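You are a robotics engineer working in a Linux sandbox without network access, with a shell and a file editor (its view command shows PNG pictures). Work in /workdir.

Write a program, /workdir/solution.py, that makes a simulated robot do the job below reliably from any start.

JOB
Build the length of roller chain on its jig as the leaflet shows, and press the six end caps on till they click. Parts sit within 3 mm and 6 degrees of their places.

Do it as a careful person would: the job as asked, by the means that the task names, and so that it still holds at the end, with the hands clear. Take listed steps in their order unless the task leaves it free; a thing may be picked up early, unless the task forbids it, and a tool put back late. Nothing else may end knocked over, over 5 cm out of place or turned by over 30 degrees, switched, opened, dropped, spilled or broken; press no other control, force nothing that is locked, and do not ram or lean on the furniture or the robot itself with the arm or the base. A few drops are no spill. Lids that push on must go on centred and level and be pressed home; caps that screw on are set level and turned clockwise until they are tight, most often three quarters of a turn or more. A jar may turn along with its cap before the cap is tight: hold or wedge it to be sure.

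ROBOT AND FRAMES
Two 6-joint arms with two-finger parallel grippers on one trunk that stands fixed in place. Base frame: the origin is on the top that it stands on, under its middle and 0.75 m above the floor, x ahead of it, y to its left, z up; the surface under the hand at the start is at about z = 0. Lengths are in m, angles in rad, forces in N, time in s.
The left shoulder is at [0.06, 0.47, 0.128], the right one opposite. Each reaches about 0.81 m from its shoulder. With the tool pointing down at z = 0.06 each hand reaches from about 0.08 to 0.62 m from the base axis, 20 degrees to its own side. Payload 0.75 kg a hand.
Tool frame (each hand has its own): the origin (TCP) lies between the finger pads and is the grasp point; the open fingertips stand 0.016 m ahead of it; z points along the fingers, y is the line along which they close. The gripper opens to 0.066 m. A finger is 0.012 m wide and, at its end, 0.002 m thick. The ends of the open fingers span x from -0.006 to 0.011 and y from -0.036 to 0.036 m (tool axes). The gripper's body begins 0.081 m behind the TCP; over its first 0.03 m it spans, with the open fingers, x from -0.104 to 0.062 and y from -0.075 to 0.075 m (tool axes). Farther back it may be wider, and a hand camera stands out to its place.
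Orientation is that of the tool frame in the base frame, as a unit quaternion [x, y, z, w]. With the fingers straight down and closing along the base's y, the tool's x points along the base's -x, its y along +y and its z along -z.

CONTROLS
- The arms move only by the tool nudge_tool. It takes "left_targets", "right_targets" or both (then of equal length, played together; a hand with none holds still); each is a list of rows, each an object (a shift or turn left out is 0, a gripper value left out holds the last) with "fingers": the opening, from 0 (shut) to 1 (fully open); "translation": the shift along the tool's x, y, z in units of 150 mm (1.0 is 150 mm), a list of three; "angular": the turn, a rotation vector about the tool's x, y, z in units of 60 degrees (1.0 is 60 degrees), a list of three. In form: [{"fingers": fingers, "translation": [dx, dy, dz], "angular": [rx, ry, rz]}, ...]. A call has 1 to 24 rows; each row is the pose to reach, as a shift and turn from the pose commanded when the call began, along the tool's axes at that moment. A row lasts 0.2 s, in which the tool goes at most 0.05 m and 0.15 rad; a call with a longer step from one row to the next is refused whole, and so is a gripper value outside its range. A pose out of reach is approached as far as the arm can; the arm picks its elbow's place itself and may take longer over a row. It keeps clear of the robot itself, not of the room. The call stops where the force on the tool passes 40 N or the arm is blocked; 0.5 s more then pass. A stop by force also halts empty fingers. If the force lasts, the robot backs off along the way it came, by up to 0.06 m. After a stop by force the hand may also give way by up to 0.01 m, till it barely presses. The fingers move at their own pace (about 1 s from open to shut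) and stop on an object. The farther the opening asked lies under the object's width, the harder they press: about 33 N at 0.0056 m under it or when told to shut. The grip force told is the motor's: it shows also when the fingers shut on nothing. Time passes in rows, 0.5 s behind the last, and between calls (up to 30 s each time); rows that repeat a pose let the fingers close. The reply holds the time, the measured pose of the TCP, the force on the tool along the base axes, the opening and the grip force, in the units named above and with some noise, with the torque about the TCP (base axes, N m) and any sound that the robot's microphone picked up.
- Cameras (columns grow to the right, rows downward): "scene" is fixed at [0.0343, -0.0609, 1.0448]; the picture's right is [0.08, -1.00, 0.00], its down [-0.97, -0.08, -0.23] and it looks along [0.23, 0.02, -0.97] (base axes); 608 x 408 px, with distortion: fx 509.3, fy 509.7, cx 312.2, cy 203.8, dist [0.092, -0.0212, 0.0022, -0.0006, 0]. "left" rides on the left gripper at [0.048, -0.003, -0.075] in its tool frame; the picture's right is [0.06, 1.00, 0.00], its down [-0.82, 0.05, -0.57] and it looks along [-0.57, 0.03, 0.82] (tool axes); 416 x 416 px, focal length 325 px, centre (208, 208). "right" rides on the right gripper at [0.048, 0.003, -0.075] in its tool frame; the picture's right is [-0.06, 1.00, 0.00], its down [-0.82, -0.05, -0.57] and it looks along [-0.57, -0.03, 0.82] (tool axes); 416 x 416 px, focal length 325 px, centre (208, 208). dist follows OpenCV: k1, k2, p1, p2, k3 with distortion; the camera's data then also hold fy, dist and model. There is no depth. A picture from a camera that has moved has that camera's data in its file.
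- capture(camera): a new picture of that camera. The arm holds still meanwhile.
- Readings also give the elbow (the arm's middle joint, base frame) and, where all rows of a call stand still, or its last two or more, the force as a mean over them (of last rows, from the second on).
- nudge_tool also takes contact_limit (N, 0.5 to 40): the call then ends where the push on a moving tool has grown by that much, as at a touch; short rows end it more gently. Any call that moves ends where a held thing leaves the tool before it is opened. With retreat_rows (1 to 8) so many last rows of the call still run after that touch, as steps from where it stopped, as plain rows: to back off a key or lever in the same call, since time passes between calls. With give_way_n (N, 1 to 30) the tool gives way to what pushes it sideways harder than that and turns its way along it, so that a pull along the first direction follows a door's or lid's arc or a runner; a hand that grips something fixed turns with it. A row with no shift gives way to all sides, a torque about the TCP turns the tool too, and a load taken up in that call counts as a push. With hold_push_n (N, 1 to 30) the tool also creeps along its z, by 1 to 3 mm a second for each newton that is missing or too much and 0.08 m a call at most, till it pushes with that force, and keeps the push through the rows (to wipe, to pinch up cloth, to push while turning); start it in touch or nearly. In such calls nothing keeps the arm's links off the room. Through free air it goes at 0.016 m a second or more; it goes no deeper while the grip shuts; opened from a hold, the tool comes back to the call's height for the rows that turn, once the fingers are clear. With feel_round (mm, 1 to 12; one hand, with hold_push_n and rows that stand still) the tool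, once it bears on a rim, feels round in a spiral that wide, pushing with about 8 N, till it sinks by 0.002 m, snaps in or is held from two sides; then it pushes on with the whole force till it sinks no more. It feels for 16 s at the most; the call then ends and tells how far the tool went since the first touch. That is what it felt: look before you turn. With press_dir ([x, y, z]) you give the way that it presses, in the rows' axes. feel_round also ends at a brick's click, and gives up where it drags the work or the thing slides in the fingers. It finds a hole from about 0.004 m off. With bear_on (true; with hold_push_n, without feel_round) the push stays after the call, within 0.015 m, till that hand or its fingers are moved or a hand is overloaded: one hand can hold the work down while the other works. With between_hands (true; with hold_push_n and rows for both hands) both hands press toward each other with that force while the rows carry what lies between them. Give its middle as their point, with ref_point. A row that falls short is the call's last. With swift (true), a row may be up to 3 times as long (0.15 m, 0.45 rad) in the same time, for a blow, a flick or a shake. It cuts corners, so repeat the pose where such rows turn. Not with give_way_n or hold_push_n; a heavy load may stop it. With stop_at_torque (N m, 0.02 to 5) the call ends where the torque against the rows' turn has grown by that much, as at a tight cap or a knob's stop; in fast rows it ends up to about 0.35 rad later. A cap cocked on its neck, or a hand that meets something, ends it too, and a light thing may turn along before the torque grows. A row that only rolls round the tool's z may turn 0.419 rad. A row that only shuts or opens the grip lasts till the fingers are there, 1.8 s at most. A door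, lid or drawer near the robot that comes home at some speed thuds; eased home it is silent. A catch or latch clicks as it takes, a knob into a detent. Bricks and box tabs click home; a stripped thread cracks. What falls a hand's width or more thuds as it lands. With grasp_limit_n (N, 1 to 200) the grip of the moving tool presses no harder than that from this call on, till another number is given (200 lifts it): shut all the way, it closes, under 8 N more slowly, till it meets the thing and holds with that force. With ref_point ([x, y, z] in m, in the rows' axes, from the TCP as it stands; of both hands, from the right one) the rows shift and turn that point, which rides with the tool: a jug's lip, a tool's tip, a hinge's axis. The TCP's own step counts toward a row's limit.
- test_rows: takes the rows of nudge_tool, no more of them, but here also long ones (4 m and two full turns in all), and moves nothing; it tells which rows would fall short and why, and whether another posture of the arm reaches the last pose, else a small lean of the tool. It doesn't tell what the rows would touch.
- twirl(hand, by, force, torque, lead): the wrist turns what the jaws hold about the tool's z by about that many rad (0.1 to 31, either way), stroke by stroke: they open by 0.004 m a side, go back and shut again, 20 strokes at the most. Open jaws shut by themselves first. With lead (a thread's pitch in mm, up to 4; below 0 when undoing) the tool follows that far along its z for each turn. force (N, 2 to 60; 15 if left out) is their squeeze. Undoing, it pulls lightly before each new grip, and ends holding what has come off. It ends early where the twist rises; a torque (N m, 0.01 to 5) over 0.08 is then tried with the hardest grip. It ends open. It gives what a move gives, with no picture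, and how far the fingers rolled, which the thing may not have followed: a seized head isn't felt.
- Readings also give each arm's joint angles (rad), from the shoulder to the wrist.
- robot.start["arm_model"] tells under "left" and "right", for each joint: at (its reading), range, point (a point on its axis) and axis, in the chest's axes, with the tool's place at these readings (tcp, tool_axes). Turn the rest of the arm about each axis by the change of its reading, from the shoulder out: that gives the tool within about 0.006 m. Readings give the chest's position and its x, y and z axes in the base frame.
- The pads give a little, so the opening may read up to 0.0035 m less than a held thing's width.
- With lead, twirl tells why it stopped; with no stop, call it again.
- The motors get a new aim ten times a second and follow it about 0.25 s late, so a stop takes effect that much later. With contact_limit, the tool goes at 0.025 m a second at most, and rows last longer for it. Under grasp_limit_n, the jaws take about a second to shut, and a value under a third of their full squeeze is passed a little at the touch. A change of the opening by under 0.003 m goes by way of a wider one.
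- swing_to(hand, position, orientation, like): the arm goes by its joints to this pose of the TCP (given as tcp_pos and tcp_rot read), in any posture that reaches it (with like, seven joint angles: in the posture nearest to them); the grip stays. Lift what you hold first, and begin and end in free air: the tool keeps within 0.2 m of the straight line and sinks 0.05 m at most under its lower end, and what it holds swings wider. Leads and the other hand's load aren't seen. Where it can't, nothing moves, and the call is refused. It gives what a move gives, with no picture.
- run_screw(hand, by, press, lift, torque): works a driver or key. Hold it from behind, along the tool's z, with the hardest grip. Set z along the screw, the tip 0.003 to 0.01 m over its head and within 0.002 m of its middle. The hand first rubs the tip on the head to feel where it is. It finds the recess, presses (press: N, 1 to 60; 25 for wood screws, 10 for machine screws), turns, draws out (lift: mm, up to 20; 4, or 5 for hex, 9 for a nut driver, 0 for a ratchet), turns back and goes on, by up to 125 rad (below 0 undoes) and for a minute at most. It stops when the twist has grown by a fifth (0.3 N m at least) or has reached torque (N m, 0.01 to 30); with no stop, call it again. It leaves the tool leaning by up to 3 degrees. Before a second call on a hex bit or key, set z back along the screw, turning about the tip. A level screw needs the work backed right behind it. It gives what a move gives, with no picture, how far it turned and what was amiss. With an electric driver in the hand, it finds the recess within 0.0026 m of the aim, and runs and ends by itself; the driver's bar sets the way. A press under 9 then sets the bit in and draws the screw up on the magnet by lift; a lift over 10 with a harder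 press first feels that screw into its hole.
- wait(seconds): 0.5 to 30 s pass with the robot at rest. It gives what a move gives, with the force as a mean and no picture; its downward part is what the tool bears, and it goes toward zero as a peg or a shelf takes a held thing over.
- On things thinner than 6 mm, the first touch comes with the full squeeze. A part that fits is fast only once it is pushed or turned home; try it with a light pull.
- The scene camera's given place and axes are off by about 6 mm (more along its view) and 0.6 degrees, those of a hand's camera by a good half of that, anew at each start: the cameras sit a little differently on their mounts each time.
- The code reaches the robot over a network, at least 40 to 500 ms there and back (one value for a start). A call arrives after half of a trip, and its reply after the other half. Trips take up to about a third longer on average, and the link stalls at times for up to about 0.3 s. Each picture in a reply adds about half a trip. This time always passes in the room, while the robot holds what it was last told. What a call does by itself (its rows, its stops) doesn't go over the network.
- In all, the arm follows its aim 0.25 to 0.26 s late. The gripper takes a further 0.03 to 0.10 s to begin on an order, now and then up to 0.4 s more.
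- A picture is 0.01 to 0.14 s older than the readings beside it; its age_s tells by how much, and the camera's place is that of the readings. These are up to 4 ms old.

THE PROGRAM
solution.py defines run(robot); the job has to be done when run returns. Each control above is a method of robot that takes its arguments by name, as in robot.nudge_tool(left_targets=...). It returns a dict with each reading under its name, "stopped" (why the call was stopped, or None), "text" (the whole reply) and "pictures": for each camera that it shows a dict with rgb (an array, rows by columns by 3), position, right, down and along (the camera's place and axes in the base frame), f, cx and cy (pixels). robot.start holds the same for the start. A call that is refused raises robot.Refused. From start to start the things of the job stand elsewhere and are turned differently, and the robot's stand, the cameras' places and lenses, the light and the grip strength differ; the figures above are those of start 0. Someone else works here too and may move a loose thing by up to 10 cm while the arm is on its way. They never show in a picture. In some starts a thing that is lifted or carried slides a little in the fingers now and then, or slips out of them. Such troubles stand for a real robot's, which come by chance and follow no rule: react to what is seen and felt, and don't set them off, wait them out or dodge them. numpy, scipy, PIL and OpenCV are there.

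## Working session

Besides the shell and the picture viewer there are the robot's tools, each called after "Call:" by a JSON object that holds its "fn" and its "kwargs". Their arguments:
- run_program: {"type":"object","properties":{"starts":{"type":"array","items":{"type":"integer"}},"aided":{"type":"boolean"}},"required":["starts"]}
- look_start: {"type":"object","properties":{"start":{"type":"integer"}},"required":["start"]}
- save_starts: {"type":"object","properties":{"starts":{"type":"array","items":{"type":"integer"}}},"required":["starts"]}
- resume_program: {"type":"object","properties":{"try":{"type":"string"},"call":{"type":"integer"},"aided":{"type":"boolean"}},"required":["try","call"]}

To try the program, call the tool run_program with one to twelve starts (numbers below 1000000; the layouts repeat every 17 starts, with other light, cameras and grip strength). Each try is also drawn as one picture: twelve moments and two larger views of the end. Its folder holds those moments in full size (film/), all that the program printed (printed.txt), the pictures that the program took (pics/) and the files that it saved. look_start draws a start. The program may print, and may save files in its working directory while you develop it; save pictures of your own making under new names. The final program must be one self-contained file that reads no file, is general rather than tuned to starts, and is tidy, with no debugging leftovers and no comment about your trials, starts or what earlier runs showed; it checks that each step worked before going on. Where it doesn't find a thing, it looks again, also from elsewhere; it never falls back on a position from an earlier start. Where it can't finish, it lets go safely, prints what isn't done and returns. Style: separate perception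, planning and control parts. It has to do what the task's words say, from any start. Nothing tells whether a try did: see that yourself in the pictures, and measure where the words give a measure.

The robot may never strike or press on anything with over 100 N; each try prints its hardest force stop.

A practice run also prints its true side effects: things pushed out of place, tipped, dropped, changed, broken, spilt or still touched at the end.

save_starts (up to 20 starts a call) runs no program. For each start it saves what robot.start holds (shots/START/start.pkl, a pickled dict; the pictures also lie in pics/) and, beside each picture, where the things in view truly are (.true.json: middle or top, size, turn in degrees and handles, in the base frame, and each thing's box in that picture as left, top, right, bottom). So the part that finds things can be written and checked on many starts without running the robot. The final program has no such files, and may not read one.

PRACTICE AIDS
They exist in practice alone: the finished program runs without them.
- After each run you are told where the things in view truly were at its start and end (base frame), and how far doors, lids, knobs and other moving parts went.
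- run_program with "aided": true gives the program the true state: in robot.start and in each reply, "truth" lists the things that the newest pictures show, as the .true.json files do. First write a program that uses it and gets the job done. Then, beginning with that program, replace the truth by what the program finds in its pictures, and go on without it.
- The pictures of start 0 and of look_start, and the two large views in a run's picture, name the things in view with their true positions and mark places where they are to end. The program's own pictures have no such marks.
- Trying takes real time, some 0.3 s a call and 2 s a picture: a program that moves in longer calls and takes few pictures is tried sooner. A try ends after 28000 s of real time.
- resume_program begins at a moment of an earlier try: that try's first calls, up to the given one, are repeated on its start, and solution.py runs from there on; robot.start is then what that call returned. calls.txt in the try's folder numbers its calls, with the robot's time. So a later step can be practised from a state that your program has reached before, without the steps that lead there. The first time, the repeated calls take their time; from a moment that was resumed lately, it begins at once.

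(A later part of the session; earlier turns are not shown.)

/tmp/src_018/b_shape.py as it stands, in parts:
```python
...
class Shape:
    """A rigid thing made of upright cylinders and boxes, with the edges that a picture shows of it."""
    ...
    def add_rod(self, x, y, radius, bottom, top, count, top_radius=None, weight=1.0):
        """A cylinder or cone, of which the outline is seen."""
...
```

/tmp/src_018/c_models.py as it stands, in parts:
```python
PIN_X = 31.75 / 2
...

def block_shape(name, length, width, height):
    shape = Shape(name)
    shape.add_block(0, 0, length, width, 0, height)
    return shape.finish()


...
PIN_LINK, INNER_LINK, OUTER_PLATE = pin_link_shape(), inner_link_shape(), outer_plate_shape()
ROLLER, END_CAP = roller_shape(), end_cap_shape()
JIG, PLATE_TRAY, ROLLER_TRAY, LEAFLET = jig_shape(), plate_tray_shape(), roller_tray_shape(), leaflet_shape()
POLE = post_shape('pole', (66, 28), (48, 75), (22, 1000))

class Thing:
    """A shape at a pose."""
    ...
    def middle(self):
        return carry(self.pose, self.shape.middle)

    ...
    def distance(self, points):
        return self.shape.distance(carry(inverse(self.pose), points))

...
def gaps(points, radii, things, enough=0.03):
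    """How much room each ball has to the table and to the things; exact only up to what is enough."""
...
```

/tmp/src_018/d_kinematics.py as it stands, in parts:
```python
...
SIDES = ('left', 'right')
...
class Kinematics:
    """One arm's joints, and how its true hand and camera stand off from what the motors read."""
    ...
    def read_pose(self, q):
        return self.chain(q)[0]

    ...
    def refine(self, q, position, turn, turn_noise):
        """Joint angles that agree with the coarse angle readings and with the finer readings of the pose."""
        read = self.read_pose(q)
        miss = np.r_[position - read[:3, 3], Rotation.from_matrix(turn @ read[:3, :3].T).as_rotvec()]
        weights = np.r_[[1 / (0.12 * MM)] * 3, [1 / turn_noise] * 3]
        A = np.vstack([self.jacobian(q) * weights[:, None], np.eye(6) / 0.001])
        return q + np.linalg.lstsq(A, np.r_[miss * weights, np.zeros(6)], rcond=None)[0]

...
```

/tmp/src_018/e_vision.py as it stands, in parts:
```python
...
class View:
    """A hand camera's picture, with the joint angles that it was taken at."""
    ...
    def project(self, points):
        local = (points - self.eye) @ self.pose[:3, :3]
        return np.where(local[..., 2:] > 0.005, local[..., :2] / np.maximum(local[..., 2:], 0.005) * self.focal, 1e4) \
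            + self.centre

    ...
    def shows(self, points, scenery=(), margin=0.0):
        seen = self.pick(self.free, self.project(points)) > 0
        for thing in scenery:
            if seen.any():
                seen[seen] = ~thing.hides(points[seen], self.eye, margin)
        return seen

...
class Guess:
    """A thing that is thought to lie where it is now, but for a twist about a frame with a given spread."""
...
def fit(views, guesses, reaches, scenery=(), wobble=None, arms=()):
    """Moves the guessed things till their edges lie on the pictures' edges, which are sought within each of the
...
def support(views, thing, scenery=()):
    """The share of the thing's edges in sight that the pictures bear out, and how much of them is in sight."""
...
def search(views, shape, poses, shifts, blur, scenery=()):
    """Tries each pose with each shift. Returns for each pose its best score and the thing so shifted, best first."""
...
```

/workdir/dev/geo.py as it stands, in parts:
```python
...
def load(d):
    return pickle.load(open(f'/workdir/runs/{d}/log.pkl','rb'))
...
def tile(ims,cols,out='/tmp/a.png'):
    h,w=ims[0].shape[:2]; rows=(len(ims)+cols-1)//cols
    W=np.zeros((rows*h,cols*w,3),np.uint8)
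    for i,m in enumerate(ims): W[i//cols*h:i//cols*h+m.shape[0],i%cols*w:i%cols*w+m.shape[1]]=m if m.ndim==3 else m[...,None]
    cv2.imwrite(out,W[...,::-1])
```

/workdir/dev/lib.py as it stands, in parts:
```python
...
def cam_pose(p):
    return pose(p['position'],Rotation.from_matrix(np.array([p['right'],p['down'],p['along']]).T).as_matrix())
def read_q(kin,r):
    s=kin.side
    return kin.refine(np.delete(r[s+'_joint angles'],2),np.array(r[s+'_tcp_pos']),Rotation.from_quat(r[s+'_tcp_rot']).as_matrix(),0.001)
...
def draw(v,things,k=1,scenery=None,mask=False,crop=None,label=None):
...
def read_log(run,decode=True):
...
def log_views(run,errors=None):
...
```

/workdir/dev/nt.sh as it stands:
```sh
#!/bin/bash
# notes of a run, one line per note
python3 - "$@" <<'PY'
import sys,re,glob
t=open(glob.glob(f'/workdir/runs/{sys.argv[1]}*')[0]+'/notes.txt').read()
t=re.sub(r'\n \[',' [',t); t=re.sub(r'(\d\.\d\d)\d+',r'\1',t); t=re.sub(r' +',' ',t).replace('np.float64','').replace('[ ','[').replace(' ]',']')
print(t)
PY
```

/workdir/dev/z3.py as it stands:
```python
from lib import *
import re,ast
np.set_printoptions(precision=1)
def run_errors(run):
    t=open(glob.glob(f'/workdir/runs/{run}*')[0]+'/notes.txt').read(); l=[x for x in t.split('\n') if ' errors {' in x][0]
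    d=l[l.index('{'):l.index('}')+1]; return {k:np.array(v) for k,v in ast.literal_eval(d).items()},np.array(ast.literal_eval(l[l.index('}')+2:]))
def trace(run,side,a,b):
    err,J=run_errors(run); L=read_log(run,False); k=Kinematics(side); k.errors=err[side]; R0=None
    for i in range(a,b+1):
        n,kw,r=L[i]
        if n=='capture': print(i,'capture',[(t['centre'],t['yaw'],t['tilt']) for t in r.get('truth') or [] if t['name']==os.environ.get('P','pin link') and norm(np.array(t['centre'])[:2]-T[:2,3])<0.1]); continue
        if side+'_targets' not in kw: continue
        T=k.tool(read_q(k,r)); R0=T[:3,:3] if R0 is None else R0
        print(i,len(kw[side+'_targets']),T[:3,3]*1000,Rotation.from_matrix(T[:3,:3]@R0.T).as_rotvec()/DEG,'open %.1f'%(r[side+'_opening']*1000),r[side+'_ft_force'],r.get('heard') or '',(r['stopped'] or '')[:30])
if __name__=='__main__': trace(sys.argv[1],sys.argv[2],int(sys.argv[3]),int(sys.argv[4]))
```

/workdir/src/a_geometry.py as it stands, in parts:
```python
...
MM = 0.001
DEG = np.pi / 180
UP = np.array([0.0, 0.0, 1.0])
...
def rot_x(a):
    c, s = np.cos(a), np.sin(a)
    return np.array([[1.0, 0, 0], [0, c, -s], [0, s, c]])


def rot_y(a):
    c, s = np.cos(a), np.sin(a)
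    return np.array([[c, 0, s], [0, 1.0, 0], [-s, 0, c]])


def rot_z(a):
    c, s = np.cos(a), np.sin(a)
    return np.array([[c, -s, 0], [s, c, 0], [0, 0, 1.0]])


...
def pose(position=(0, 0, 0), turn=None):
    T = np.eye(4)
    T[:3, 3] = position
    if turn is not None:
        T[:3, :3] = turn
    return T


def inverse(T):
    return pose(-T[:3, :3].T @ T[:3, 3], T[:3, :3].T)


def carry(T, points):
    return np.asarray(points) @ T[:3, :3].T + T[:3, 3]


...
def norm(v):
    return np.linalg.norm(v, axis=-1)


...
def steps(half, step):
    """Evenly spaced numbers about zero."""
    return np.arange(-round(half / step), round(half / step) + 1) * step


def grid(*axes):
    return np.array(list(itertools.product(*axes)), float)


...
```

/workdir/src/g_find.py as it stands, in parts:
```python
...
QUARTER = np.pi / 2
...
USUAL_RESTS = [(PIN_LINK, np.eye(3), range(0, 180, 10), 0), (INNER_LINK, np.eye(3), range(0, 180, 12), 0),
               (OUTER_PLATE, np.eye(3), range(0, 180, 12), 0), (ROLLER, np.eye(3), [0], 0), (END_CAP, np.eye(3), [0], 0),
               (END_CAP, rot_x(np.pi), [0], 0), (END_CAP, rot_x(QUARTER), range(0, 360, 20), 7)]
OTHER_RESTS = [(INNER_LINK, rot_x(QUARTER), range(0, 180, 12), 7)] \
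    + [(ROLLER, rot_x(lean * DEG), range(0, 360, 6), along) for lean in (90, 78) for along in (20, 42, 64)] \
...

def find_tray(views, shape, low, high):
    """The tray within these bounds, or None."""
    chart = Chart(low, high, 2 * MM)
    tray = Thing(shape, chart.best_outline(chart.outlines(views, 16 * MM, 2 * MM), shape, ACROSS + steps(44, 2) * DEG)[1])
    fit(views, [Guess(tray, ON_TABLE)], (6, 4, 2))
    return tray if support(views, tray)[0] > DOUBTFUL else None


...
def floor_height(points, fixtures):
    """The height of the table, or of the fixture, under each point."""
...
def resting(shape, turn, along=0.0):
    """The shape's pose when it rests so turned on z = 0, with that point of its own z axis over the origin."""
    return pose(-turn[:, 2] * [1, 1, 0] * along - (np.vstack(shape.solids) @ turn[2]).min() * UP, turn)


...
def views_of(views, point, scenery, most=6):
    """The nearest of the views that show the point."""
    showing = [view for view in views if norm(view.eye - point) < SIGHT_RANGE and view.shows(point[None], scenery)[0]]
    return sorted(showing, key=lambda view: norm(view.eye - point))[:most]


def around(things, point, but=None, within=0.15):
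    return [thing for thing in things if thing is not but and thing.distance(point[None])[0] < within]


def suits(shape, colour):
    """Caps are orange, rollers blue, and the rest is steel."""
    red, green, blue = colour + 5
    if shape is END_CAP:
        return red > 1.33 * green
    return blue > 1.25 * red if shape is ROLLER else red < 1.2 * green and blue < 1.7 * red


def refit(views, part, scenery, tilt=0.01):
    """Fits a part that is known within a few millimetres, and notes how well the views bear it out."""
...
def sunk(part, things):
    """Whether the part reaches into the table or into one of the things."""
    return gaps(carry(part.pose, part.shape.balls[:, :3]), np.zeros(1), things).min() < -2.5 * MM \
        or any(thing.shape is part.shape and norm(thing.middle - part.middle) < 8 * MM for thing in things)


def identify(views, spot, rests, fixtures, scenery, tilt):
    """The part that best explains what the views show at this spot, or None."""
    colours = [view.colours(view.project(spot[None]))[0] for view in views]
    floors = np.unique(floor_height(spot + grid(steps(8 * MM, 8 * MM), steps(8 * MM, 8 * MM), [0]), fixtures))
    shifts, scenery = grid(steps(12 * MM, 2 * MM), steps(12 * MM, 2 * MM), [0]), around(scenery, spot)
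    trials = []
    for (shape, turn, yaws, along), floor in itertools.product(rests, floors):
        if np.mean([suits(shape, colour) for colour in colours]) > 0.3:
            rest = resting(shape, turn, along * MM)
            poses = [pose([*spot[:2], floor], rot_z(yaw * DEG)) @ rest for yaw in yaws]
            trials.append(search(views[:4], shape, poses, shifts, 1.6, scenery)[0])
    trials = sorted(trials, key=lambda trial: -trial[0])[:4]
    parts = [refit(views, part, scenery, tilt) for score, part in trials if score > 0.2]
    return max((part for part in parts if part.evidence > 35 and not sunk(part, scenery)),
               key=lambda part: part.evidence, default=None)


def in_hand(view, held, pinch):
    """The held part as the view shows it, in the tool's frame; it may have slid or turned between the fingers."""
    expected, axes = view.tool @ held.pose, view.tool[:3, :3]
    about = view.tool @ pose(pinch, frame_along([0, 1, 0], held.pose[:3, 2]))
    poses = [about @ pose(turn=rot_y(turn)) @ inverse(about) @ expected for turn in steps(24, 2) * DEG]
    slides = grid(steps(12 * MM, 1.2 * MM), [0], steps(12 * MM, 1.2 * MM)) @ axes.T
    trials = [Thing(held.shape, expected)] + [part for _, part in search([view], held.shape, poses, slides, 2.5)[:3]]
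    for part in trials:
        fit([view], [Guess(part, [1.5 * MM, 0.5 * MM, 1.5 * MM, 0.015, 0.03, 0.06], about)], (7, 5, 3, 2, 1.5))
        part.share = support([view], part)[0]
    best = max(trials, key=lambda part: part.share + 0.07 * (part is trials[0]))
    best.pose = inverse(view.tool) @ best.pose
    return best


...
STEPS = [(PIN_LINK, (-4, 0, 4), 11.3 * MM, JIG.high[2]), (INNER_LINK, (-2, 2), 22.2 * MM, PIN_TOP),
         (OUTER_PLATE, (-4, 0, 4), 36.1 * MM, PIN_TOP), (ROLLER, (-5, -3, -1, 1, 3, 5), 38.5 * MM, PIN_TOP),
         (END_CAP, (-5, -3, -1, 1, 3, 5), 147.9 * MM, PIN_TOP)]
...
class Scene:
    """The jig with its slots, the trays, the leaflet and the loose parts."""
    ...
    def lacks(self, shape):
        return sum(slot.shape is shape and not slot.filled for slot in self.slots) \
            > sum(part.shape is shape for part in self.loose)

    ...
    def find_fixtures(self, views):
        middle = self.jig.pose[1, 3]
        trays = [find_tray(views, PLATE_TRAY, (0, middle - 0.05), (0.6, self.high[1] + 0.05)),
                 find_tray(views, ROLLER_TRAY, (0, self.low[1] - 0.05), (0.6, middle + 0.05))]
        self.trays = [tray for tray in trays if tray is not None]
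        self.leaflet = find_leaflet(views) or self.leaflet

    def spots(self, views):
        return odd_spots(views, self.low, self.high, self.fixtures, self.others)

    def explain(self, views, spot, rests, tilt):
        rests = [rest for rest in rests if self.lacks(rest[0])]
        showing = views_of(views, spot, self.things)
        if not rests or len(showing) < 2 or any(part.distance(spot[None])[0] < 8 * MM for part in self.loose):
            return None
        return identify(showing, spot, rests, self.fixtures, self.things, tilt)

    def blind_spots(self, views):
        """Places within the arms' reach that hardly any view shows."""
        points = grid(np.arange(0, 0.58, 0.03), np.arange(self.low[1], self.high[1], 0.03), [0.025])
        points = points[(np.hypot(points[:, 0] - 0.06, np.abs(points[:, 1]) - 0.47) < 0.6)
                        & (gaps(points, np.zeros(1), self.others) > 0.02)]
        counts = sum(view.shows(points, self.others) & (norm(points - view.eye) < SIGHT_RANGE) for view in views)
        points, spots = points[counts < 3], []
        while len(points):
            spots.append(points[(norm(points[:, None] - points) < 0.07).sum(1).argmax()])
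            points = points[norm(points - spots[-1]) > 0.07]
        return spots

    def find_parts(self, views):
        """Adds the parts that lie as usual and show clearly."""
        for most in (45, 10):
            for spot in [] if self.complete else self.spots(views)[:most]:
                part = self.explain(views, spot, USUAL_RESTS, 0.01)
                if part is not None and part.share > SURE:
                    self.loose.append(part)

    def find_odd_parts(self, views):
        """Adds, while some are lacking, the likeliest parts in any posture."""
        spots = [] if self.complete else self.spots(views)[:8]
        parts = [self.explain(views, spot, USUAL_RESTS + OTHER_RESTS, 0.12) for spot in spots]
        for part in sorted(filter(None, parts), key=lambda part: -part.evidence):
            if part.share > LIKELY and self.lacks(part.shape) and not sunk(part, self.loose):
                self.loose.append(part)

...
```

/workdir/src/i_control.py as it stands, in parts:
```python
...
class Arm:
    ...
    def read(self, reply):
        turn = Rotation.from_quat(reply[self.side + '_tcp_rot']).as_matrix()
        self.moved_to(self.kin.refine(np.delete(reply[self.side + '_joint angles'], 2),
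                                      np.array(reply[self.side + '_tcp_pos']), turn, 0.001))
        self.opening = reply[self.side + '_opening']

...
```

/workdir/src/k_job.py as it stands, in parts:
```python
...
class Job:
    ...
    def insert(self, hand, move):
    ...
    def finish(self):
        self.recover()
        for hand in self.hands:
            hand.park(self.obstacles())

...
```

```bash
cd /workdir/dev; ./nt.sh 019_start127 | grep -v errors | cut -c1-220 | head -60; for r in 119 121 122 124 126 127 128 129 130 133; do ./nt.sh 019_start$r | grep ' take miss' | sed 's/.*miss \[//; s/\].*//' ; done | python -c "
import sys,numpy as np
a=np.array([[float(x) for x in l.split()] for l in sys.stdin]); print(len(a),np.percentile(np.hypot(a[:,0],a[:,1]),[50,90,99,100]),np.sort(a[:,2]).round(1))"
```

```text
#112 calibrated 19 [(0.89), (0.83)] [258.2 101.3 0.] -89.84
#112 found [2, 2, 2, 6, 6] 2
#144 found [3, 2, 3, 6, 6] 2
#149 side 0.72 [0.2 0.1 0.5 0.1 0. -0.1]
#149 MOVE pin link 2 left 0.6 [185.2 263.4 73.1] slot w 37.1 lean 25 at [0. 0. 60.] deep 12.0
#153 close 0.73 0.73 83 [0.2 0. 0. 0.1 -0. -0.]
#165 take miss [-0.9 -0.5 0.2] open 36.0
#171 in hand 0.79 [0.7 -0. 0.9 -0.3 -0.6 0.5]
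#176 dip [[0.1 0.6 -5.2] [0.2 0.6 -5.5]]
#178 in hand 0.78 [0.7 -0. 0.6 -0.2 0.4 0.7]
#178 enter [0. 0.] [[0.2 -0.2 -7.9] [0. -0.2 -8.2]]
#179 slid 2.16 [1.3 0.4 1.6]
#187 seat pin link 2 0.67 0.67 0.5
#191 SETBACK something has moved: pin link
#260 found [1, 2, 2, 6, 6] 2
#292 found [1, 2, 2, 6, 6] 2
#334 side 0.77 [-0.2 -0.1 0.1 0. 0.1 -0.2]
#334 MOVE pin link 3 left 0.2 [152. 148.8 72.9] slot w 37.1 lean 45 at [0. 0. 45.] deep 4.0
#338 close 0.74 0.68 59 [0.3 0.1 -0.1 0. -0.1 0.2]
#350 take miss [0.1 -0.1 0.2] open 36.0
#355 in hand 0.82 [0.8 -0.1 0.1 -0. -1.5 0.2]
#363 dip [[0.1 0.9 -7.2] [-0. 0.9 -6.6]]
#364 in hand 0.67 [0.8 -0. -0. 0.1 -1.7 0.3]
#364 enter [0. 0.] [[0.2 0.7 -6.7] [0.2 0.7 -6.1]]
#365 slid 3.78 [0.5 -0.4 1.5]
#373 seat pin link 3 0.68 0.68 0.5
#373 SETBACK no pin link is found within reach
#443 found [0, 2, 2, 6, 6] 2
#476 found [0, 2, 2, 6, 6] 2
#510 SETBACK no pin link is found within reach
#583 found [0, 2, 2, 6, 6] 2
#617 found [0, 2, 2, 6, 6] 2
#652 SETBACK no pin link is found within reach
#725 found [0, 2, 2, 6, 6] 2
#761 found [0, 2, 3, 6, 6] 2
#794 SETBACK no pin link is found within reach

151 [0.70710678 1.44222051 5.27247548 8.59825564] [-2.2 -2.  -1.7 -1.5 -1.4 -1.4 -1.4 -1.4 -1.3 -1.2 -1.2 -1.2 -1.1 -1.1
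 -1.1 -1.1 -1.1 -1.1 -1.  -1.  -1.  -0.9 -0.9 -0.9 -0.9 -0.9 -0.9 -0.8
 -0.8 -0.8 -0.7 -0.7 -0.7 -0.7 -0.7 -0.7 -0.6 -0.6 -0.6 -0.6 -0.6 -0.6
 -0.6 -0.6 -0.5 -0.5 -0.5 -0.5 -0.5 -0.5 -0.5 -0.5 -0.5 -0.5 -0.5 -0.4
 -0.4 -0.4 -0.4 -0.4 -0.4 -0.4 -0.3 -0.3 -0.3 -0.3 -0.3 -0.3 -0.3 -0.3
 -0.3 -0.2 -0.2 -0.2 -0.2 -0.2 -0.2 -0.2 -0.2 -0.1 -0.1 -0.1 -0.1 -0.1
 -0.1 -0.1 -0.1 -0.1 -0.1 -0.1 -0.1 -0.1 -0.   0.   0.  -0.  -0.   0.
  0.1  0.1  0.1  0.1  0.1  0.2  0.2  0.2  0.2  0.2  0.2  0.2  0.2  0.2
  0.3  0.3  0.3  0.3  0.4  0.4  0.4  0.4  0.4  0.4  0.4  0.4  0.5  0.5
  0.5  0.5  0.5  0.6  0.6  0.7  0.7  0.8  0.9  1.   1.1  1.2  1.2  1.2
  1.3  1.3  1.3  1.5  1.6  1.6  1.7  2.1  2.8  3.8 11.4]
```

```bash
cd /workdir/dev; cat rp.py; cat > /tmp/q2.py <<'E'
import sys; sys.path.insert(0,'/workdir/dev')
from lib import *
from z3 import run_errors
err,J=run_errors('019_start127'); K,V,truth=log_views('019_start127',err)
for t in truth:
    if t['centre'][1]>0.4: print({k:v for k,v in t.items() if k!='box'})
c=np.array([0.225,0.48,0.02])
near=[v for v in V if norm(v.eye-c)<0.36 and v.shows(c[None])[0] and v.n<300]; print([v.n for v in near])
tile([draw(v,[],2,crop=(c,440)) for v in near[:12]],4)
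E
python /tmp/q2.py
```

```text
"""Replays a logged run through its own solution.py, up to a call number; keeps the job and all views."""
import sys,glob,pickle,os,cv2,numpy as np,types
sys.path.insert(0,'/workdir/dev')
from geo import tile
class Done(BaseException): pass
class Replay:
    class Refused(Exception): pass
    def __init__(s,d,upto):
        s.f=open(d+'/log.pkl','rb'); s.count=-1; s.upto=upto; s.start=s.next()[2]
    def next(s):
        try: n,kw,r=pickle.load(s.f)
        except EOFError: raise Done()
        for p in r['pictures'].values(): p['rgb']=cv2.imdecode(np.frombuffer(p['rgb'],np.uint8),cv2.IMREAD_COLOR)
        s.count+=1; s.last=r; return n,kw,r
    def __getattr__(s,name):
        def call(**kw):
            if s.count>=s.upto: raise Done()
            n,k,r=s.next(); assert n==name,(s.count,n,name); return r
        return call
def replay(run,upto,hook=None):
    d=glob.glob(f'/workdir/runs/{run}*')[0]; src=open(d+'/solution.py').read().split('# ---- development logging')[0]
    m=types.ModuleType('sol'); sys.modules['sol']=m; exec(compile(src,'sol','exec'),m.__dict__); m.note=lambda *a:None
    robot=Replay(d,upto); views={}; look=m.Arm.look
    def lk(self):
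        v=look(self); v.n=robot.count; v.truth=robot.last.get('truth'); v.raw=robot.last['pictures'][self.side]['rgb']; v.held=getattr(self,'held',None); views[v.n]=v; return v
    m.Arm.look=lk
    if hook: hook(m,robot)
    job=m.Job(robot)
    try: job.run()
    except Done: pass
    return m,job,views
{'name': 'outer plate', 'centre': [0.216, 0.493, 0.025], 'size': [0.047, 0.016, 0.002], 'yaw': -88.0, 'tilt': 16, 'foot_top_z': [0.021, 0.028]}
{'name': 'pin link', 'centre': [0.231, 0.48, 0.031], 'size': [0.048, 0.016, 0.145], 'yaw': -83.0, 'tilt': 74, 'foot_top_z': [0.002, 0.059]}
{'name': 'outer plate', 'centre': [0.224, 0.422, 0.025], 'size': [0.047, 0.016, 0.002], 'yaw': -88.0, 'tilt': 0, 'foot_top_z': [0.024, 0.026]}
[7, 9, 21, 115, 117, 119, 121, 123, 126, 128, 130, 136, 189, 191, 197, 199, 202, 212, 263, 265, 267, 269, 271, 273, 275, 277, 279, 296, 299]
```

View /tmp/a.png

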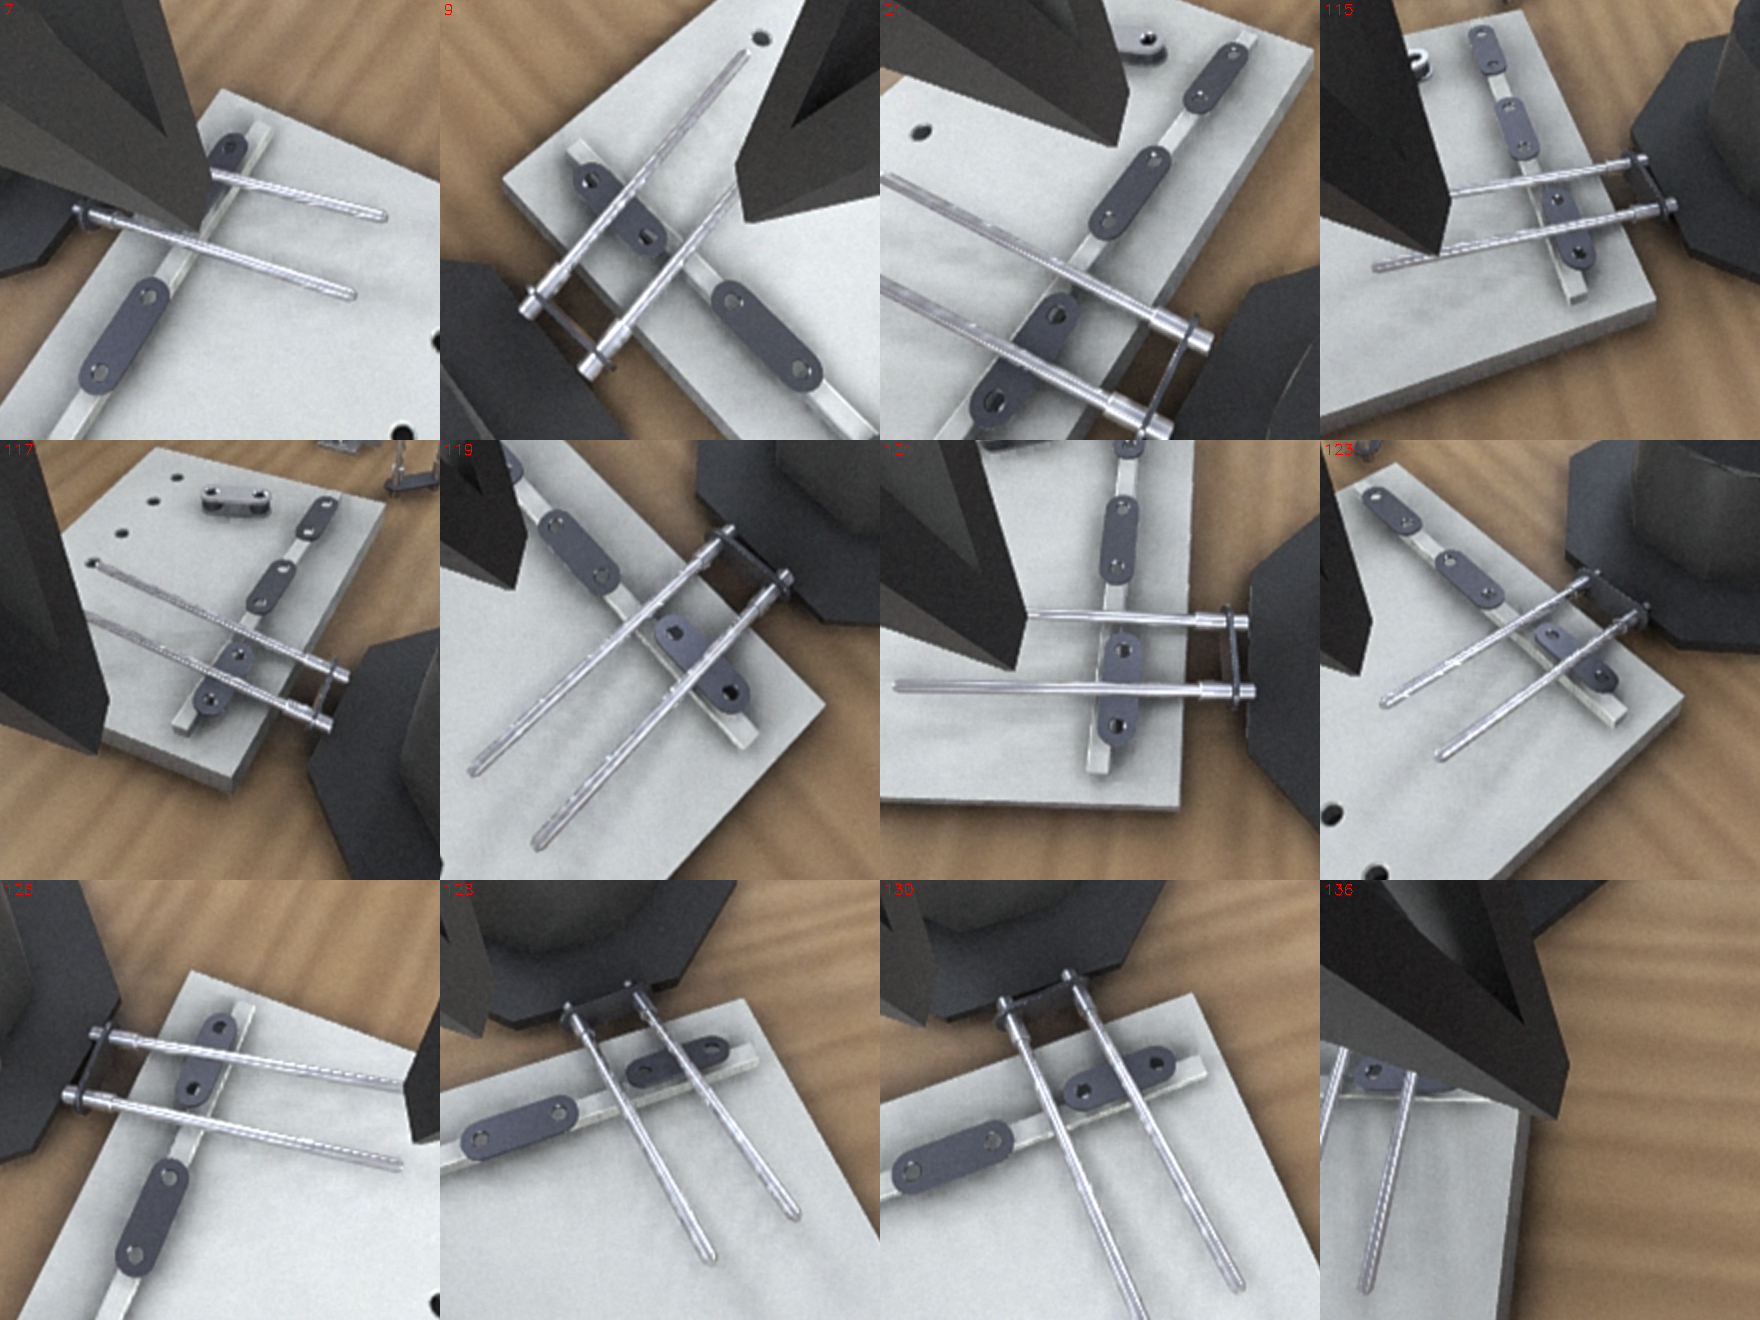

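```bash
cd /workdir/dev; cat > x1.py <<'E'
"""Builds the scene offline from a range of a run's views and dumps it."""
from lib import *
from z3 import run_errors
SH={s.name:s for s in (PIN_LINK,INNER_LINK,OUTER_PLATE,ROLLER,END_CAP,PLATE_TRAY,ROLLER_TRAY,LEAFLET)}
def views_range(run,a,b):
    err,J=run_errors(run); L=read_log(run,False); st=L[0][2]; kins={s:Kinematics(s) for s in SIDES}; out=[]; last=st
    for s,k in kins.items():
        k.given_mount=inverse(k.read_pose(read_q(k,st)))@cam_pose(st['pictures'][s]); k.errors=err[s]
    for i,(n,kw,r) in enumerate(L):
        if n=='capture' and a<=i<=b:
            s=kw['camera']; k=kins[s]; p=r['pictures'][s]; p['rgb']=cv2.imdecode(np.frombuffer(p['rgb'],np.uint8),cv2.IMREAD_COLOR); T=cam_pose(p)@inverse(k.given_mount)
            v=View(p,k,k.refine(read_q(k,last),T[:3,3],T[:3,:3],0.0001),last[s+'_opening']); v.truth=r.get('truth'); v.n=i; v.raw=p['rgb']; out.append(v)
        elif 'left_tcp_pos' in r: last=r
    return list(kins.values()),out,J
def scene_of(run,a,b,filled=()):
    kins,V,J=views_range(run,a,b); sc=Scene(Thing(JIG,J)); f=f'/tmp/sc_{run}_{a}_{b}.pkl'
    for i in filled: sc.slots[i].filled=True
    if os.path.exists(f):
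        F,Lo=pickle.load(open(f,'rb')); sc.trays=[Thing(SH[n],T) for n,T in F if n!='leaflet']; sc.leaflet=[Thing(SH[n],T) for n,T in F if n=='leaflet'][0]; sc.loose=[Thing(SH[n],T) for n,T in Lo]
    else:
        sc.find_fixtures(V); sc.find_parts(V)
        pickle.dump(([(t.shape.name,t.pose) for t in sc.trays+[sc.leaflet]],[(t.shape.name,t.pose) for t in sc.loose]),open(f,'wb'))
    return kins,V,sc
if __name__=='__main__':
    t=time.time(); kins,V,sc=scene_of(sys.argv[1],int(sys.argv[2]),int(sys.argv[3]),map(int,sys.argv[4:]))
    print([sum(p.shape is s[0] for p in sc.loose) for s in STEPS],time.time()-t); print(np.array(sc.spots(V)[:10])*1000)
E
(python x1.py 019_start127 0 112 > /tmp/o1 &  python x1.py 019_start127 192 260 1 > /tmp/o2; wait); cat /tmp/o1 /tmp/o2; (python x1.py 019_start127 374 443 1 2 > /tmp/o1 &  python x1.py 019_start127 511 583 1 2 > /tmp/o2; wait); cat /tmp/o1 /tmp/o2; ./nt.sh 019_start122 | grep -E 'MOVE|SETBACK|found' | cut -c1-150 | head -30; grep -h -c 'left the fingers' ../runs/019*/notes.txt
```

```text
[2, 2, 2, 6, 6] 49.55265212059021
[[173.8 486.2   7. ]
 [174.2 455.8   7. ]
 [211.6 481.4  23. ]
 [170.4 512.5   7. ]
 [210.3 507.9  23. ]
 [171.5 427.9   7. ]
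 [207.1 457.5  23. ]
 [163.9 139.1   7. ]
 [195.5 492.8  23. ]
 [301.   59.9   7. ]]
[1, 2, 2, 6, 6] 36.45170617103577
[[ 175.5  488.7    7. ]
 [ 211.4  496.9   23. ]
 [ 174.1  454.1    7. ]
 [ 210.5  474.9   23. ]
 [ 172.1  514.9    7. ]
 [ 171.1  427.3    7. ]
 [ 191.2  486.9   23. ]
 [ 176.7 -298.8    7. ]
 [ 226.2 -308.6    7. ]
 [ 166.5  142.6    7. ]]
[0, 2, 2, 6, 6] 34.58173656463623
[[211.4 497.3  23. ]
 [212.4 474.2  23. ]
 [170.9 496.    7. ]
 [173.6 454.    7. ]
 [176.6 474.1   7. ]
 [165.8 522.4   7. ]
 [171.  430.    7. ]
 [301.2  54.3   7. ]
 [-21.6 384.5   7. ]
 [193.3 488.4  23. ]]
[0, 2, 2, 6, 6] 36.92500591278076
[[211.1 487.8  23. ]
 [211.9 511.2  23. ]
 [172.7 491.1   7. ]
 [174.7 457.9   7. ]
 [167.6 516.    7. ]
 [171.  433.1   7. ]
 [203.1 460.9  23. ]
 [191.8 490.2  23. ]
 [303.4  29.1   7. ]
 [303.8  64.5   7. ]]
#113 found [3, 2, 3, 6, 6] 2
#118 MOVE pin link 1 left 0.8 [103.4 309.5 71.7] slot w 37.1 lean 25 at [0. 0. 60.] deep 12.0
#153 MOVE pin link 2 left 4.4 [421.9 116.8 72.4] [140. 0. 0.] w 37.1 lean 35 at [0. 0. 60.] deep 4.0
#187 SETBACK something has moved: pin link
#261 found [1, 2, 3, 6, 6] 2
#296 found [1, 2, 3, 6, 6] 2
#336 MOVE pin link 3 right 0.1 [123.3 -94.1 73.] slot w 37.1 lean 35 at [0. 0. 60.] deep 4.0
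#371 MOVE pin link 2 right 1.0 [109. 2.7 24.9] slot w 37.1 lean 60 at [0. 0. 45.] deep 13.00
#374 SETBACK the pin link is not where it was
#449 found [0, 2, 3, 6, 6] 2
#485 found [1, 2, 3, 6, 6] 2
#489 MOVE pin link 2 right 3.5 [110.4 1.2 26.3] slot w 37.1 lean 60 at [0. 0. 45.] deep 13.00
#492 SETBACK the pin link is not where it was
#567 found [0, 2, 3, 6, 6] 2
#602 found [1, 2, 3, 6, 6] 2
#606 MOVE pin link 2 right 4.6 [111.1 2.3 25.7] slot w 37.1 lean 75 at [0. 0. 45.] deep 4.0
#646 MOVE inner link 1 left 2.1 [164.5 211.7 6.1] slot w 47.4 lean 45 at [0. 0. 7.] deep 11.5
#687 MOVE inner link 2 right 1.8 [385.5 -175.5 7.6] slot w 15.7 lean 0 at [0. 0. 7.] deep 11.5
#729 MOVE outer plate 1 left 1.6 [203.5 271.9 25.2] slot w 15.7 lean 20 at [0. 0. 1.1] deep 12.0
#766 MOVE outer plate 2 left 2.5 [213.5 202.7 24.8] slot w 15.7 lean 30 at [0. 0. 1.1] deep 12.0
#845 MOVE outer plate 3 right 2.4 [223.2 133.6 24.7] slot w 15.7 lean 30 at [0. 0. 1.1] deep 12.0
#891 MOVE roller 1 right 0.3 [368. -326.2 70.7] slot w 20.5 lean 15 at [0. 0. 96.] deep 4.0
#944 MOVE roller 2 right 0.1 [308.2 -334.6 70.3] slot w 20.5 lean 15 at [0. 0. 96.] deep 4.0
#993 MOVE roller 3 right 0.0 [377. -390.4 71.1] slot w 20.5 lean 5 at [0. 0. 96.] deep 4.0
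#1032 MOVE roller 4 right 0.0 [317.5 -398.7 70.9] slot w 20.5 lean 5 at [0. 0. 96.] deep 4.0
#1072 MOVE roller 5 right 0.0 [386.2 -454.6 70.9] slot w 20.5 lean 5 at [0. 0. 96.] deep 4.0
#1109 MOVE roller 6 right 0.0 [326.8 -463.1 71.2] slot w 20.5 lean 5 at [0. 0. 96.] deep 4.0
#1152 MOVE end cap 1 right 0.0 [253.7 -342.6 24.1] slot w 15.8 lean 10 at [0. 0. 8.5] deep 12.0
#1190 MOVE end cap 2 right 0.0 [207.4 -349.5 24.7] slot w 15.8 lean 0 at [0. 0. 8.5] deep 12.0
#1225 MOVE end cap 3 right 0.0 [263.1 -406.6 24.5] slot w 15.8 lean 0 at [0. 0. 8.5] deep 12.0
0
0
0
0
0
0
0
0
0
0
```

```bash
cd /workdir; python - <<'E'
import re
p='src/g_find.py'; s=open(p).read()
old=s[s.index("OTHER_RESTS = "):s.index("def find_tray")]
new='''OTHER_RESTS = [(INNER_LINK, rot_x(QUARTER), range(0, 180, 12), 7)] \\
    + [(shape, turn, range(0, 360, 15), 0) for shape in (INNER_LINK, OUTER_PLATE)
       for turn in (rot_y(20 * DEG), rot_x(22 * DEG))]


'''
s=s.replace(old,new)
old=s[s.index("def identify("):s.index("def in_hand")]
new='''def rested(views, spot, rests, fixtures, scenery):
    """For each way to rest, the part that fits best near the spot, with its score."""
    colours = [view.colours(view.project(spot[None]))[0] for view in views]
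    floors = np.unique(floor_height(spot + grid(steps(8 * MM, 8 * MM), steps(8 * MM, 8 * MM), [0]), fixtures))
    shifts, trials = grid(steps(12 * MM, 2 * MM), steps(12 * MM, 2 * MM), [0]), []
    for (shape, turn, yaws, along), floor in itertools.product(rests, floors):
        if np.mean([suits(shape, colour) for colour in colours]) > 0.3:
            rest = resting(shape, turn, along * MM)
            poses = [pose([*spot[:2], floor], rot_z(yaw * DEG)) @ rest for yaw in yaws]
            trials.append(search(views[:4], shape, poses, shifts, 1.6, scenery)[0])
    return sorted(trials, key=lambda trial: -trial[0])[:4]


def toppled(views, spot, shape, scenery):
    """Ways in which a long part may lie or lean near the spot, with their scores. A stretch of its shaft is sought
    first, and then where along that the ends are."""
    shaft, stretches, trials = SHAFTS[shape], [], []
    for yaw in np.arange(0, 360, 6) * DEG:
        poses = [pose(spot, rot_z(yaw) @ rot_x(lean * DEG)) for lean in (108, 99, 90, 81, 72, 60, 45, 30)]
        shifts = grid(steps(24 * MM, 2 * MM), [0], steps(15 * MM, 3 * MM) + 6 * MM) @ rot_z(yaw).T
        stretches.append(search(views[:5], shaft, poses, shifts, 1.6, scenery)[0])
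    for _, stretch in sorted(stretches, key=lambda entry: -entry[0])[:4]:
        fit(views, [Guess(stretch, [3 * MM] * 3 + [0.1] * 3)], (4, 3, 2, 1.5), scenery)
        about = pose(stretch.middle, stretch.pose[:3, :3])
        poses = [about @ pose(turn=flip) @ pose((along - shape.middle[2]) * UP)
                 for flip in (np.eye(3), rot_x(np.pi)) for along in steps(0.06, 0.03)]
        shifts = np.outer(steps(15 * MM, 1.5 * MM), about[:3, 2])
        trials.append(search(views, shape, poses, shifts, 1.6, scenery)[0])
    return trials


def identify(views, trials, scenery, tilt):
    """The part among the trials that best explains what the views show, or None."""
    parts = [refit(views, part, scenery, tilt) for score, part in trials if score > 0.2]
    return max((part for part in parts if part.evidence > 35 and not sunk(part, scenery)),
               key=lambda part: part.evidence, default=None)


'''
s=s.replace(old,new)
old=s[s.index("    def explain("):s.index("    def blind_spots")]
new='''    def explain(self, views, spot, any_posture):
        """The lacking part that gives this spot away, or None."""
        showing, scenery = views_of(views, spot, self.things), around(self.things, spot, within=0.2)
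        if len(showing) < 2 or any(part.distance(spot[None])[0] < 8 * MM for part in self.loose):
            return None
        rests = [rest for rest in USUAL_RESTS + OTHER_RESTS * any_posture if self.lacks(rest[0])]
        trials = rested(showing, spot, rests, self.fixtures, scenery)
        for shape in SHAFTS:
            trials += toppled(showing, spot, shape, scenery) if any_posture and self.lacks(shape) else []
        return identify(showing, trials, scenery, 0.12 if any_posture else 0.01)

'''
s=s.replace(old,new)
s=s.replace("part = self.explain(views, spot, USUAL_RESTS, 0.01)","part = self.explain(views, spot, False)")
s=s.replace("self.explain(views, spot, USUAL_RESTS + OTHER_RESTS, 0.12)","self.explain(views, spot, True)")
open(p,'w').write(s)
p='src/c_models.py'; s=open(p).read()
s=s.replace('''def block_shape(''','''def shaft_shape(radius, *places):
    """A stretch from the middle of a long part."""
    shape = Shape('shaft')
    for x in places:
        shape.add_rod(x, 0, radius, 8, 62, 7)
    return shape.finish()


def block_shape(''')
s=s.replace("POLE = post_shape","SHAFTS = {PIN_LINK: shaft_shape(2.7, PIN_X, -PIN_X), ROLLER: shaft_shape(10.27, 0)}\nPOLE = post_shape")
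open(p,'w').write(s)
E
cd dev; cat > x2.py <<'E'
from x1 import *
np.set_printoptions(precision=1)
run,a,b=sys.argv[1],int(sys.argv[2]),int(sys.argv[3])
kins,V,sc=scene_of(run,a,b,map(int,sys.argv[4:]))
print(run,a,b,[sum(p.shape is s[0] for p in sc.loose) for s in STEPS])
best=None
for spot in sc.spots(V)[:6]:
    t=time.time(); showing,scenery=views_of(V,spot,sc.things),around(sc.things,spot,within=0.2)
    tr=toppled(showing,spot,PIN_LINK,scenery); out=[]
    for s,p in tr:
        q=refit(showing,p,scenery,0.12); out.append('%.2f>%.2f e%.0f %s l%.0f%s'%(s,q.share,q.evidence,np.round(q.middle*1000),np.arccos(q.pose[2,2])/DEG,' SUNK'*bool(sunk(q,scenery))))
    print(spot*1000,len(showing),'%.1fs'%(time.time()-t),' | '.join(out))
E
(python x2.py 019_start127 0 112 > /tmp/o1 &  python x2.py 019_start127 192 260 1 > /tmp/o2; wait); cat /tmp/o1 /tmp/o2; (python x2.py 019_start127 374 443 1 2 > /tmp/o1 &  python x2.py 019_start122 375 449 0 2 > /tmp/o2; wait); cat /tmp/o1 /tmp/o2
```

```text
019_start127 0 112 [2, 2, 2, 6, 6]
[173.8 486.2   7. ] 4 4.2s 0.41>0.49 e26 [156. 472.  11.] l75 SUNK | 0.33>0.43 e27 [213. 478.  25.] l66 SUNK | 0.34>0.45 e19 [208. 401.   3.] l102 SUNK | 0.41>0.47 e23 [156. 471.  10.] l72 SUNK
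[174.2 455.8   7. ] 5 4.6s 0.34>0.25 e-3 [211. 374.   5.] l81 SUNK | 0.35>0.40 e23 [204. 477.  22.] l63 SUNK | 0.34>0.41 e19 [163. 472.  14.] l85 SUNK | 0.30>0.41 e6 [215. 393.  -7.] l69 SUNK
[211.6 481.4  23. ] 4 4.2s 0.41>0.48 e30 [167. 473.  14.] l74 SUNK | 0.39>0.48 e25 [156. 472.  11.] l75 SUNK | 0.37>0.48 e25 [156. 472.  11.] l73 SUNK | 0.36>0.47 e18 [149. 480.   2.] l71 SUNK
[170.4 512.5   7. ] 3 3.0s 0.22>0.37 e14 [249. 519.  32.] l69 SUNK | 0.29>0.38 e7 [165. 485.  -2.] l59 SUNK | 0.13>0.19 e-21 [134. 513.   9.] l98 SUNK | 0.27>0.36 e4 [156. 489.  -6.] l61 SUNK
[210.3 507.9  23. ] 5 4.7s 0.32>0.29 e-2 [170. 473.  16.] l87 SUNK | 0.35>0.38 e16 [169. 473.  14.] l82 SUNK | 0.25>0.22 e-20 [232. 495.  16.] l86 SUNK | 0.31>0.44 e12 [230. 496.  10.] l81 SUNK
[171.5 427.9   7. ] 5 4.6s 0.16>0.17 e-10 [124. 416.  -0.] l83 SUNK | 0.14>0.15 e-16 [119. 414.  -5.] l73 SUNK | 0.31>0.36 e9 [207. 383.  14.] l74 SUNK | 0.13>0.18 e-18 [146. 437.   8.] l79 SUNK
019_start127 192 260 [1, 2, 2, 6, 6]
[175.5 488.7   7. ] 6 5.4s 0.36>0.32 e7 [194. 477.  21.] l76 SUNK | 0.32>0.40 e16 [208. 402.   8.] l98 SUNK | 0.33>0.45 e23 [159. 475.   0.] l65 SUNK | 0.32>0.39 e17 [208. 400.  14.] l92 SUNK
[211.4 496.9  23. ] 6 5.4s 0.35>0.39 e17 [159. 473.  10.] l72 SUNK | 0.35>0.41 e20 [158. 472.   9.] l71 SUNK | 0.33>0.45 e27 [158. 473.   8.] l71 SUNK | 0.37>0.35 e17 [203. 478.  23.] l74 SUNK
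[174.1 454.1   7. ] 5 4.7s 0.33>0.41 e7 [235. 488.  -4.] l71 SUNK | 0.33>0.40 e21 [209. 402.   9.] l99 SUNK | 0.37>0.37 e18 [190. 476.  20.] l75 SUNK | 0.34>0.41 e7 [235. 487.  -4.] l72 SUNK
[210.5 474.9  23. ] 6 5.5s 0.31>0.34 e9 [164. 473.  13.] l69 SUNK | 0.33>0.44 e25 [156. 473.   8.] l72 SUNK | 0.35>0.37 e14 [159. 473.  10.] l72 SUNK | 0.32>0.45 e26 [156. 473.   7.] l70 SUNK
[172.1 514.9   7. ] 6 4.0s 0.20>0.22 e-3 [108. 535.  -6.] l83 SUNK | 0.16>0.01 e-19 [ 99. 540. -14.] l103 SUNK | 0.20>0.05 e-17 [101. 535. -18.] l106 SUNK | 0.16>0.19 e-11 [117. 538.   6.] l85 SUNK
[171.1 427.3   7. ] 5 4.6s 0.14>0.17 e-30 [119. 406.   8.] l88 SUNK | 0.15>0.17 e-32 [124. 410.   9.] l90 | 0.14>0.19 e-11 [121. 416.   2.] l83 SUNK | 0.27>0.36 e12 [207. 401.  13.] l86 SUNK
019_start127 374 443 [0, 2, 2, 6, 6]
[211.4 497.3  23. ] 5 4.4s 0.33>0.46 e23 [155. 473.   6.] l70 SUNK | 0.38>0.35 e19 [203. 477.  24.] l75 SUNK | 0.33>0.37 e23 [196. 477.  23.] l75 SUNK | 0.38>0.35 e19 [203. 477.  24.] l75 SUNK
[212.4 474.2  23. ] 6 5.9s 0.35>0.40 e32 [190. 476.  21.] l75 SUNK | 0.33>0.37 e29 [196. 476.  22.] l76 SUNK | 0.37>0.34 e20 [203. 477.  24.] l75 SUNK | 0.37>0.35 e24 [205. 477.  24.] l75 SUNK
[170.9 496.    7. ] 3 3.0s 0.42>0.42 e22 [193. 476.  22.] l76 SUNK | 0.40>0.42 e23 [193. 476.  22.] l76 SUNK | 0.30>0.29 e-2 [197. 477.  20.] l77 SUNK | 0.24>0.32 e2 [158. 474.  16.] l84 SUNK
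[173.6 454.    7. ] 5 5.2s 0.36>0.36 e21 [220. 479.  24.] l70 SUNK | 0.31>0.46 e25 [209. 371.  13.] l85 SUNK | 0.34>0.37 e14 [162. 472.  14.] l80 SUNK | 0.28>0.33 e5 [162. 471.  18.] l90 SUNK
[176.6 474.1   7. ] 5 6.6s 0.34>0.36 e12 [206. 371.  12.] l86 SUNK | 0.40>0.43 e38 [193. 476.  21.] l76 SUNK | 0.35>0.48 e48 [191. 476.  21.] l76 SUNK | 0.29>0.42 e19 [209. 402.   2.] l103 SUNK
[165.8 522.4   7. ] 3 3.3s 0.16>0.11 e-18 [154. 502.   4.] l95 SUNK | 0.18>0.16 e-8 [ 93. 561. -15.] l68 SUNK | 0.16>-0.00 e-11 [157. 494.  -3.] l88 SUNK | 0.08>0.14 e-19 [151. 490.  12.] l78 SUNK
019_start122 375 449 [0, 2, 3, 6, 6]
[157.   0.   7.] 2 2.2s 0.59>0.77 e43 [89.  2. 32.] l109 SUNK | 0.58>0.78 e44 [89.  2. 32.] l109 SUNK | 0.55>0.78 e42 [86.  2. 33.] l110 SUNK | 0.38>0.60 e25 [80. -1. 33.] l107 SUNK
[156.5  20.2   7. ] 3 2.9s 0.58>0.74 e34 [74.  1. 37.] l109 SUNK | 0.58>0.75 e41 [86.  2. 33.] l110 SUNK | 0.56>0.76 e44 [89.  2. 32.] l109 SUNK | 0.39>0.54 e22 [85. -0. 31.] l105 SUNK
[89.9 -4.6  7. ] 2 1.7s 0.55>0.75 e39 [86.  3. 30.] l105 SUNK | 0.52>0.77 e43 [89.  2. 32.] l109 SUNK | 0.49>0.63 e29 [85.  4. 27.] l99 SUNK | 0.51>0.65 e31 [86.  2. 34.] l116 SUNK
[140.  -12.9   7. ] 2 2.0s 0.62>0.79 e43 [87.  2. 34.] l110 SUNK | 0.62>0.79 e44 [89.  2. 32.] l109 SUNK | 0.58>0.78 e42 [86.  2. 33.] l110 SUNK | 0.46>0.79 e45 [89.  2. 32.] l109 SUNK
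[ 329.9 -423.2   23. ] 4 4.3s 0.17>-0.17 e-9 [ 258. -375.   -8.] l70 SUNK | 0.13>0.04 e-7 [ 255. -379.   -5.] l66 SUNK | 0.17>0.19 e-6 [ 258. -365.   -9.] l108 SUNK | 0.16>0.14 e-4 [ 274. -364.    8.] l82 SUNK
[ 323.4 -362.6   23. ] 5 5.3s 0.15>0.14 e-22 [ 299. -349.   14.] l61 SUNK | 0.12>0.10 e-31 [ 302. -361.   25.] l72 SUNK | 0.12>0.13 e-33 [ 300. -357.   32.] l68 SUNK | 0.17>0.24 e-6 [ 316. -353.   12.] l29 SUNK
```

```bash
cd /workdir/dev; cat > x3.py <<'E'
from x1 import *
np.set_printoptions(precision=1)
kins,V,sc=scene_of('019_start127',0,112); kins,V,J=views_range('019_start127',0,300)
c=np.array([0.231,0.48,0.031]); near=[v for v in V if norm(v.eye-c)<0.36 and v.shows(c[None])[0]]
best=[]
for yaw in (-83,97):
  for s in (1,-1):
    R=rot_z(yaw*DEG)@rot_x(s*74*DEG); T=pose(c,R)@pose(-PIN_LINK.middle)
    if R[0,2]<0: continue
    sco,p=search(near,PIN_LINK,[T],grid(steps(8*MM,MM),steps(8*MM,MM),steps(3*MM,MM)),1.6,sc.things)[0]
    p=refit(near,p,sc.things,0.12); print(sco,p.share,p.middle*1000,p.pose[:3,:3].ravel(),gaps(carry(p.pose,p.shape.balls[:,:3]),np.zeros(1),sc.things).min())
print([(v.n,round(support([v],p,sc.things)[0],2)) for v in near])
pickle.dump(p.pose,open('/tmp/lean.pkl','wb'))
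tile([draw(v,[p],3,sc.things,crop=(p.middle,640)) for v in [near[i] for i in (1,2,5,6,8,9)]],3)
E
python x3.py
```

```text
0.3322356580413937 0.49822005849055095 [228.6 480.4  30.3] [ 0.1  0.3  1.  -1.   0.   0.1  0.  -1.   0.3] 0.0019061244386135209
0.3322356580413904 0.49811521278240306 [228.6 480.4  30.3] [-0.1 -0.3  1.   1.  -0.   0.1 -0.   1.   0.3] 0.0019028012397239204
[(7, np.float64(0.57)), (9, np.float64(0.57)), (11, np.float64(0.39)), (21, np.float64(0.63)), (115, np.float64(0.46)), (117, np.float64(0.5)), (119, np.float64(0.53)), (121, np.float64(0.56)), (123, np.float64(0.45)), (126, np.float64(0.47)), (128, np.float64(0.46)), (130, np.float64(0.51)), (136, np.float64(0.55)), (189, np.float64(0.53)), (191, np.float64(0.43)), (197, np.float64(0.44)), (199, np.float64(0.54)), (202, np.float64(0.46)), (212, np.float64(0.54)), (263, np.float64(0.49)), (265, np.float64(0.42)), (267, np.float64(0.55)), (269, np.float64(0.59)), (271, np.float64(0.42)), (273, np.float64(0.42)), (275, np.float64(0.53)), (277, np.float64(0.45)), (279, np.float64(0.53)), (296, np.float64(0.52)), (299, np.float64(0.56))]
```

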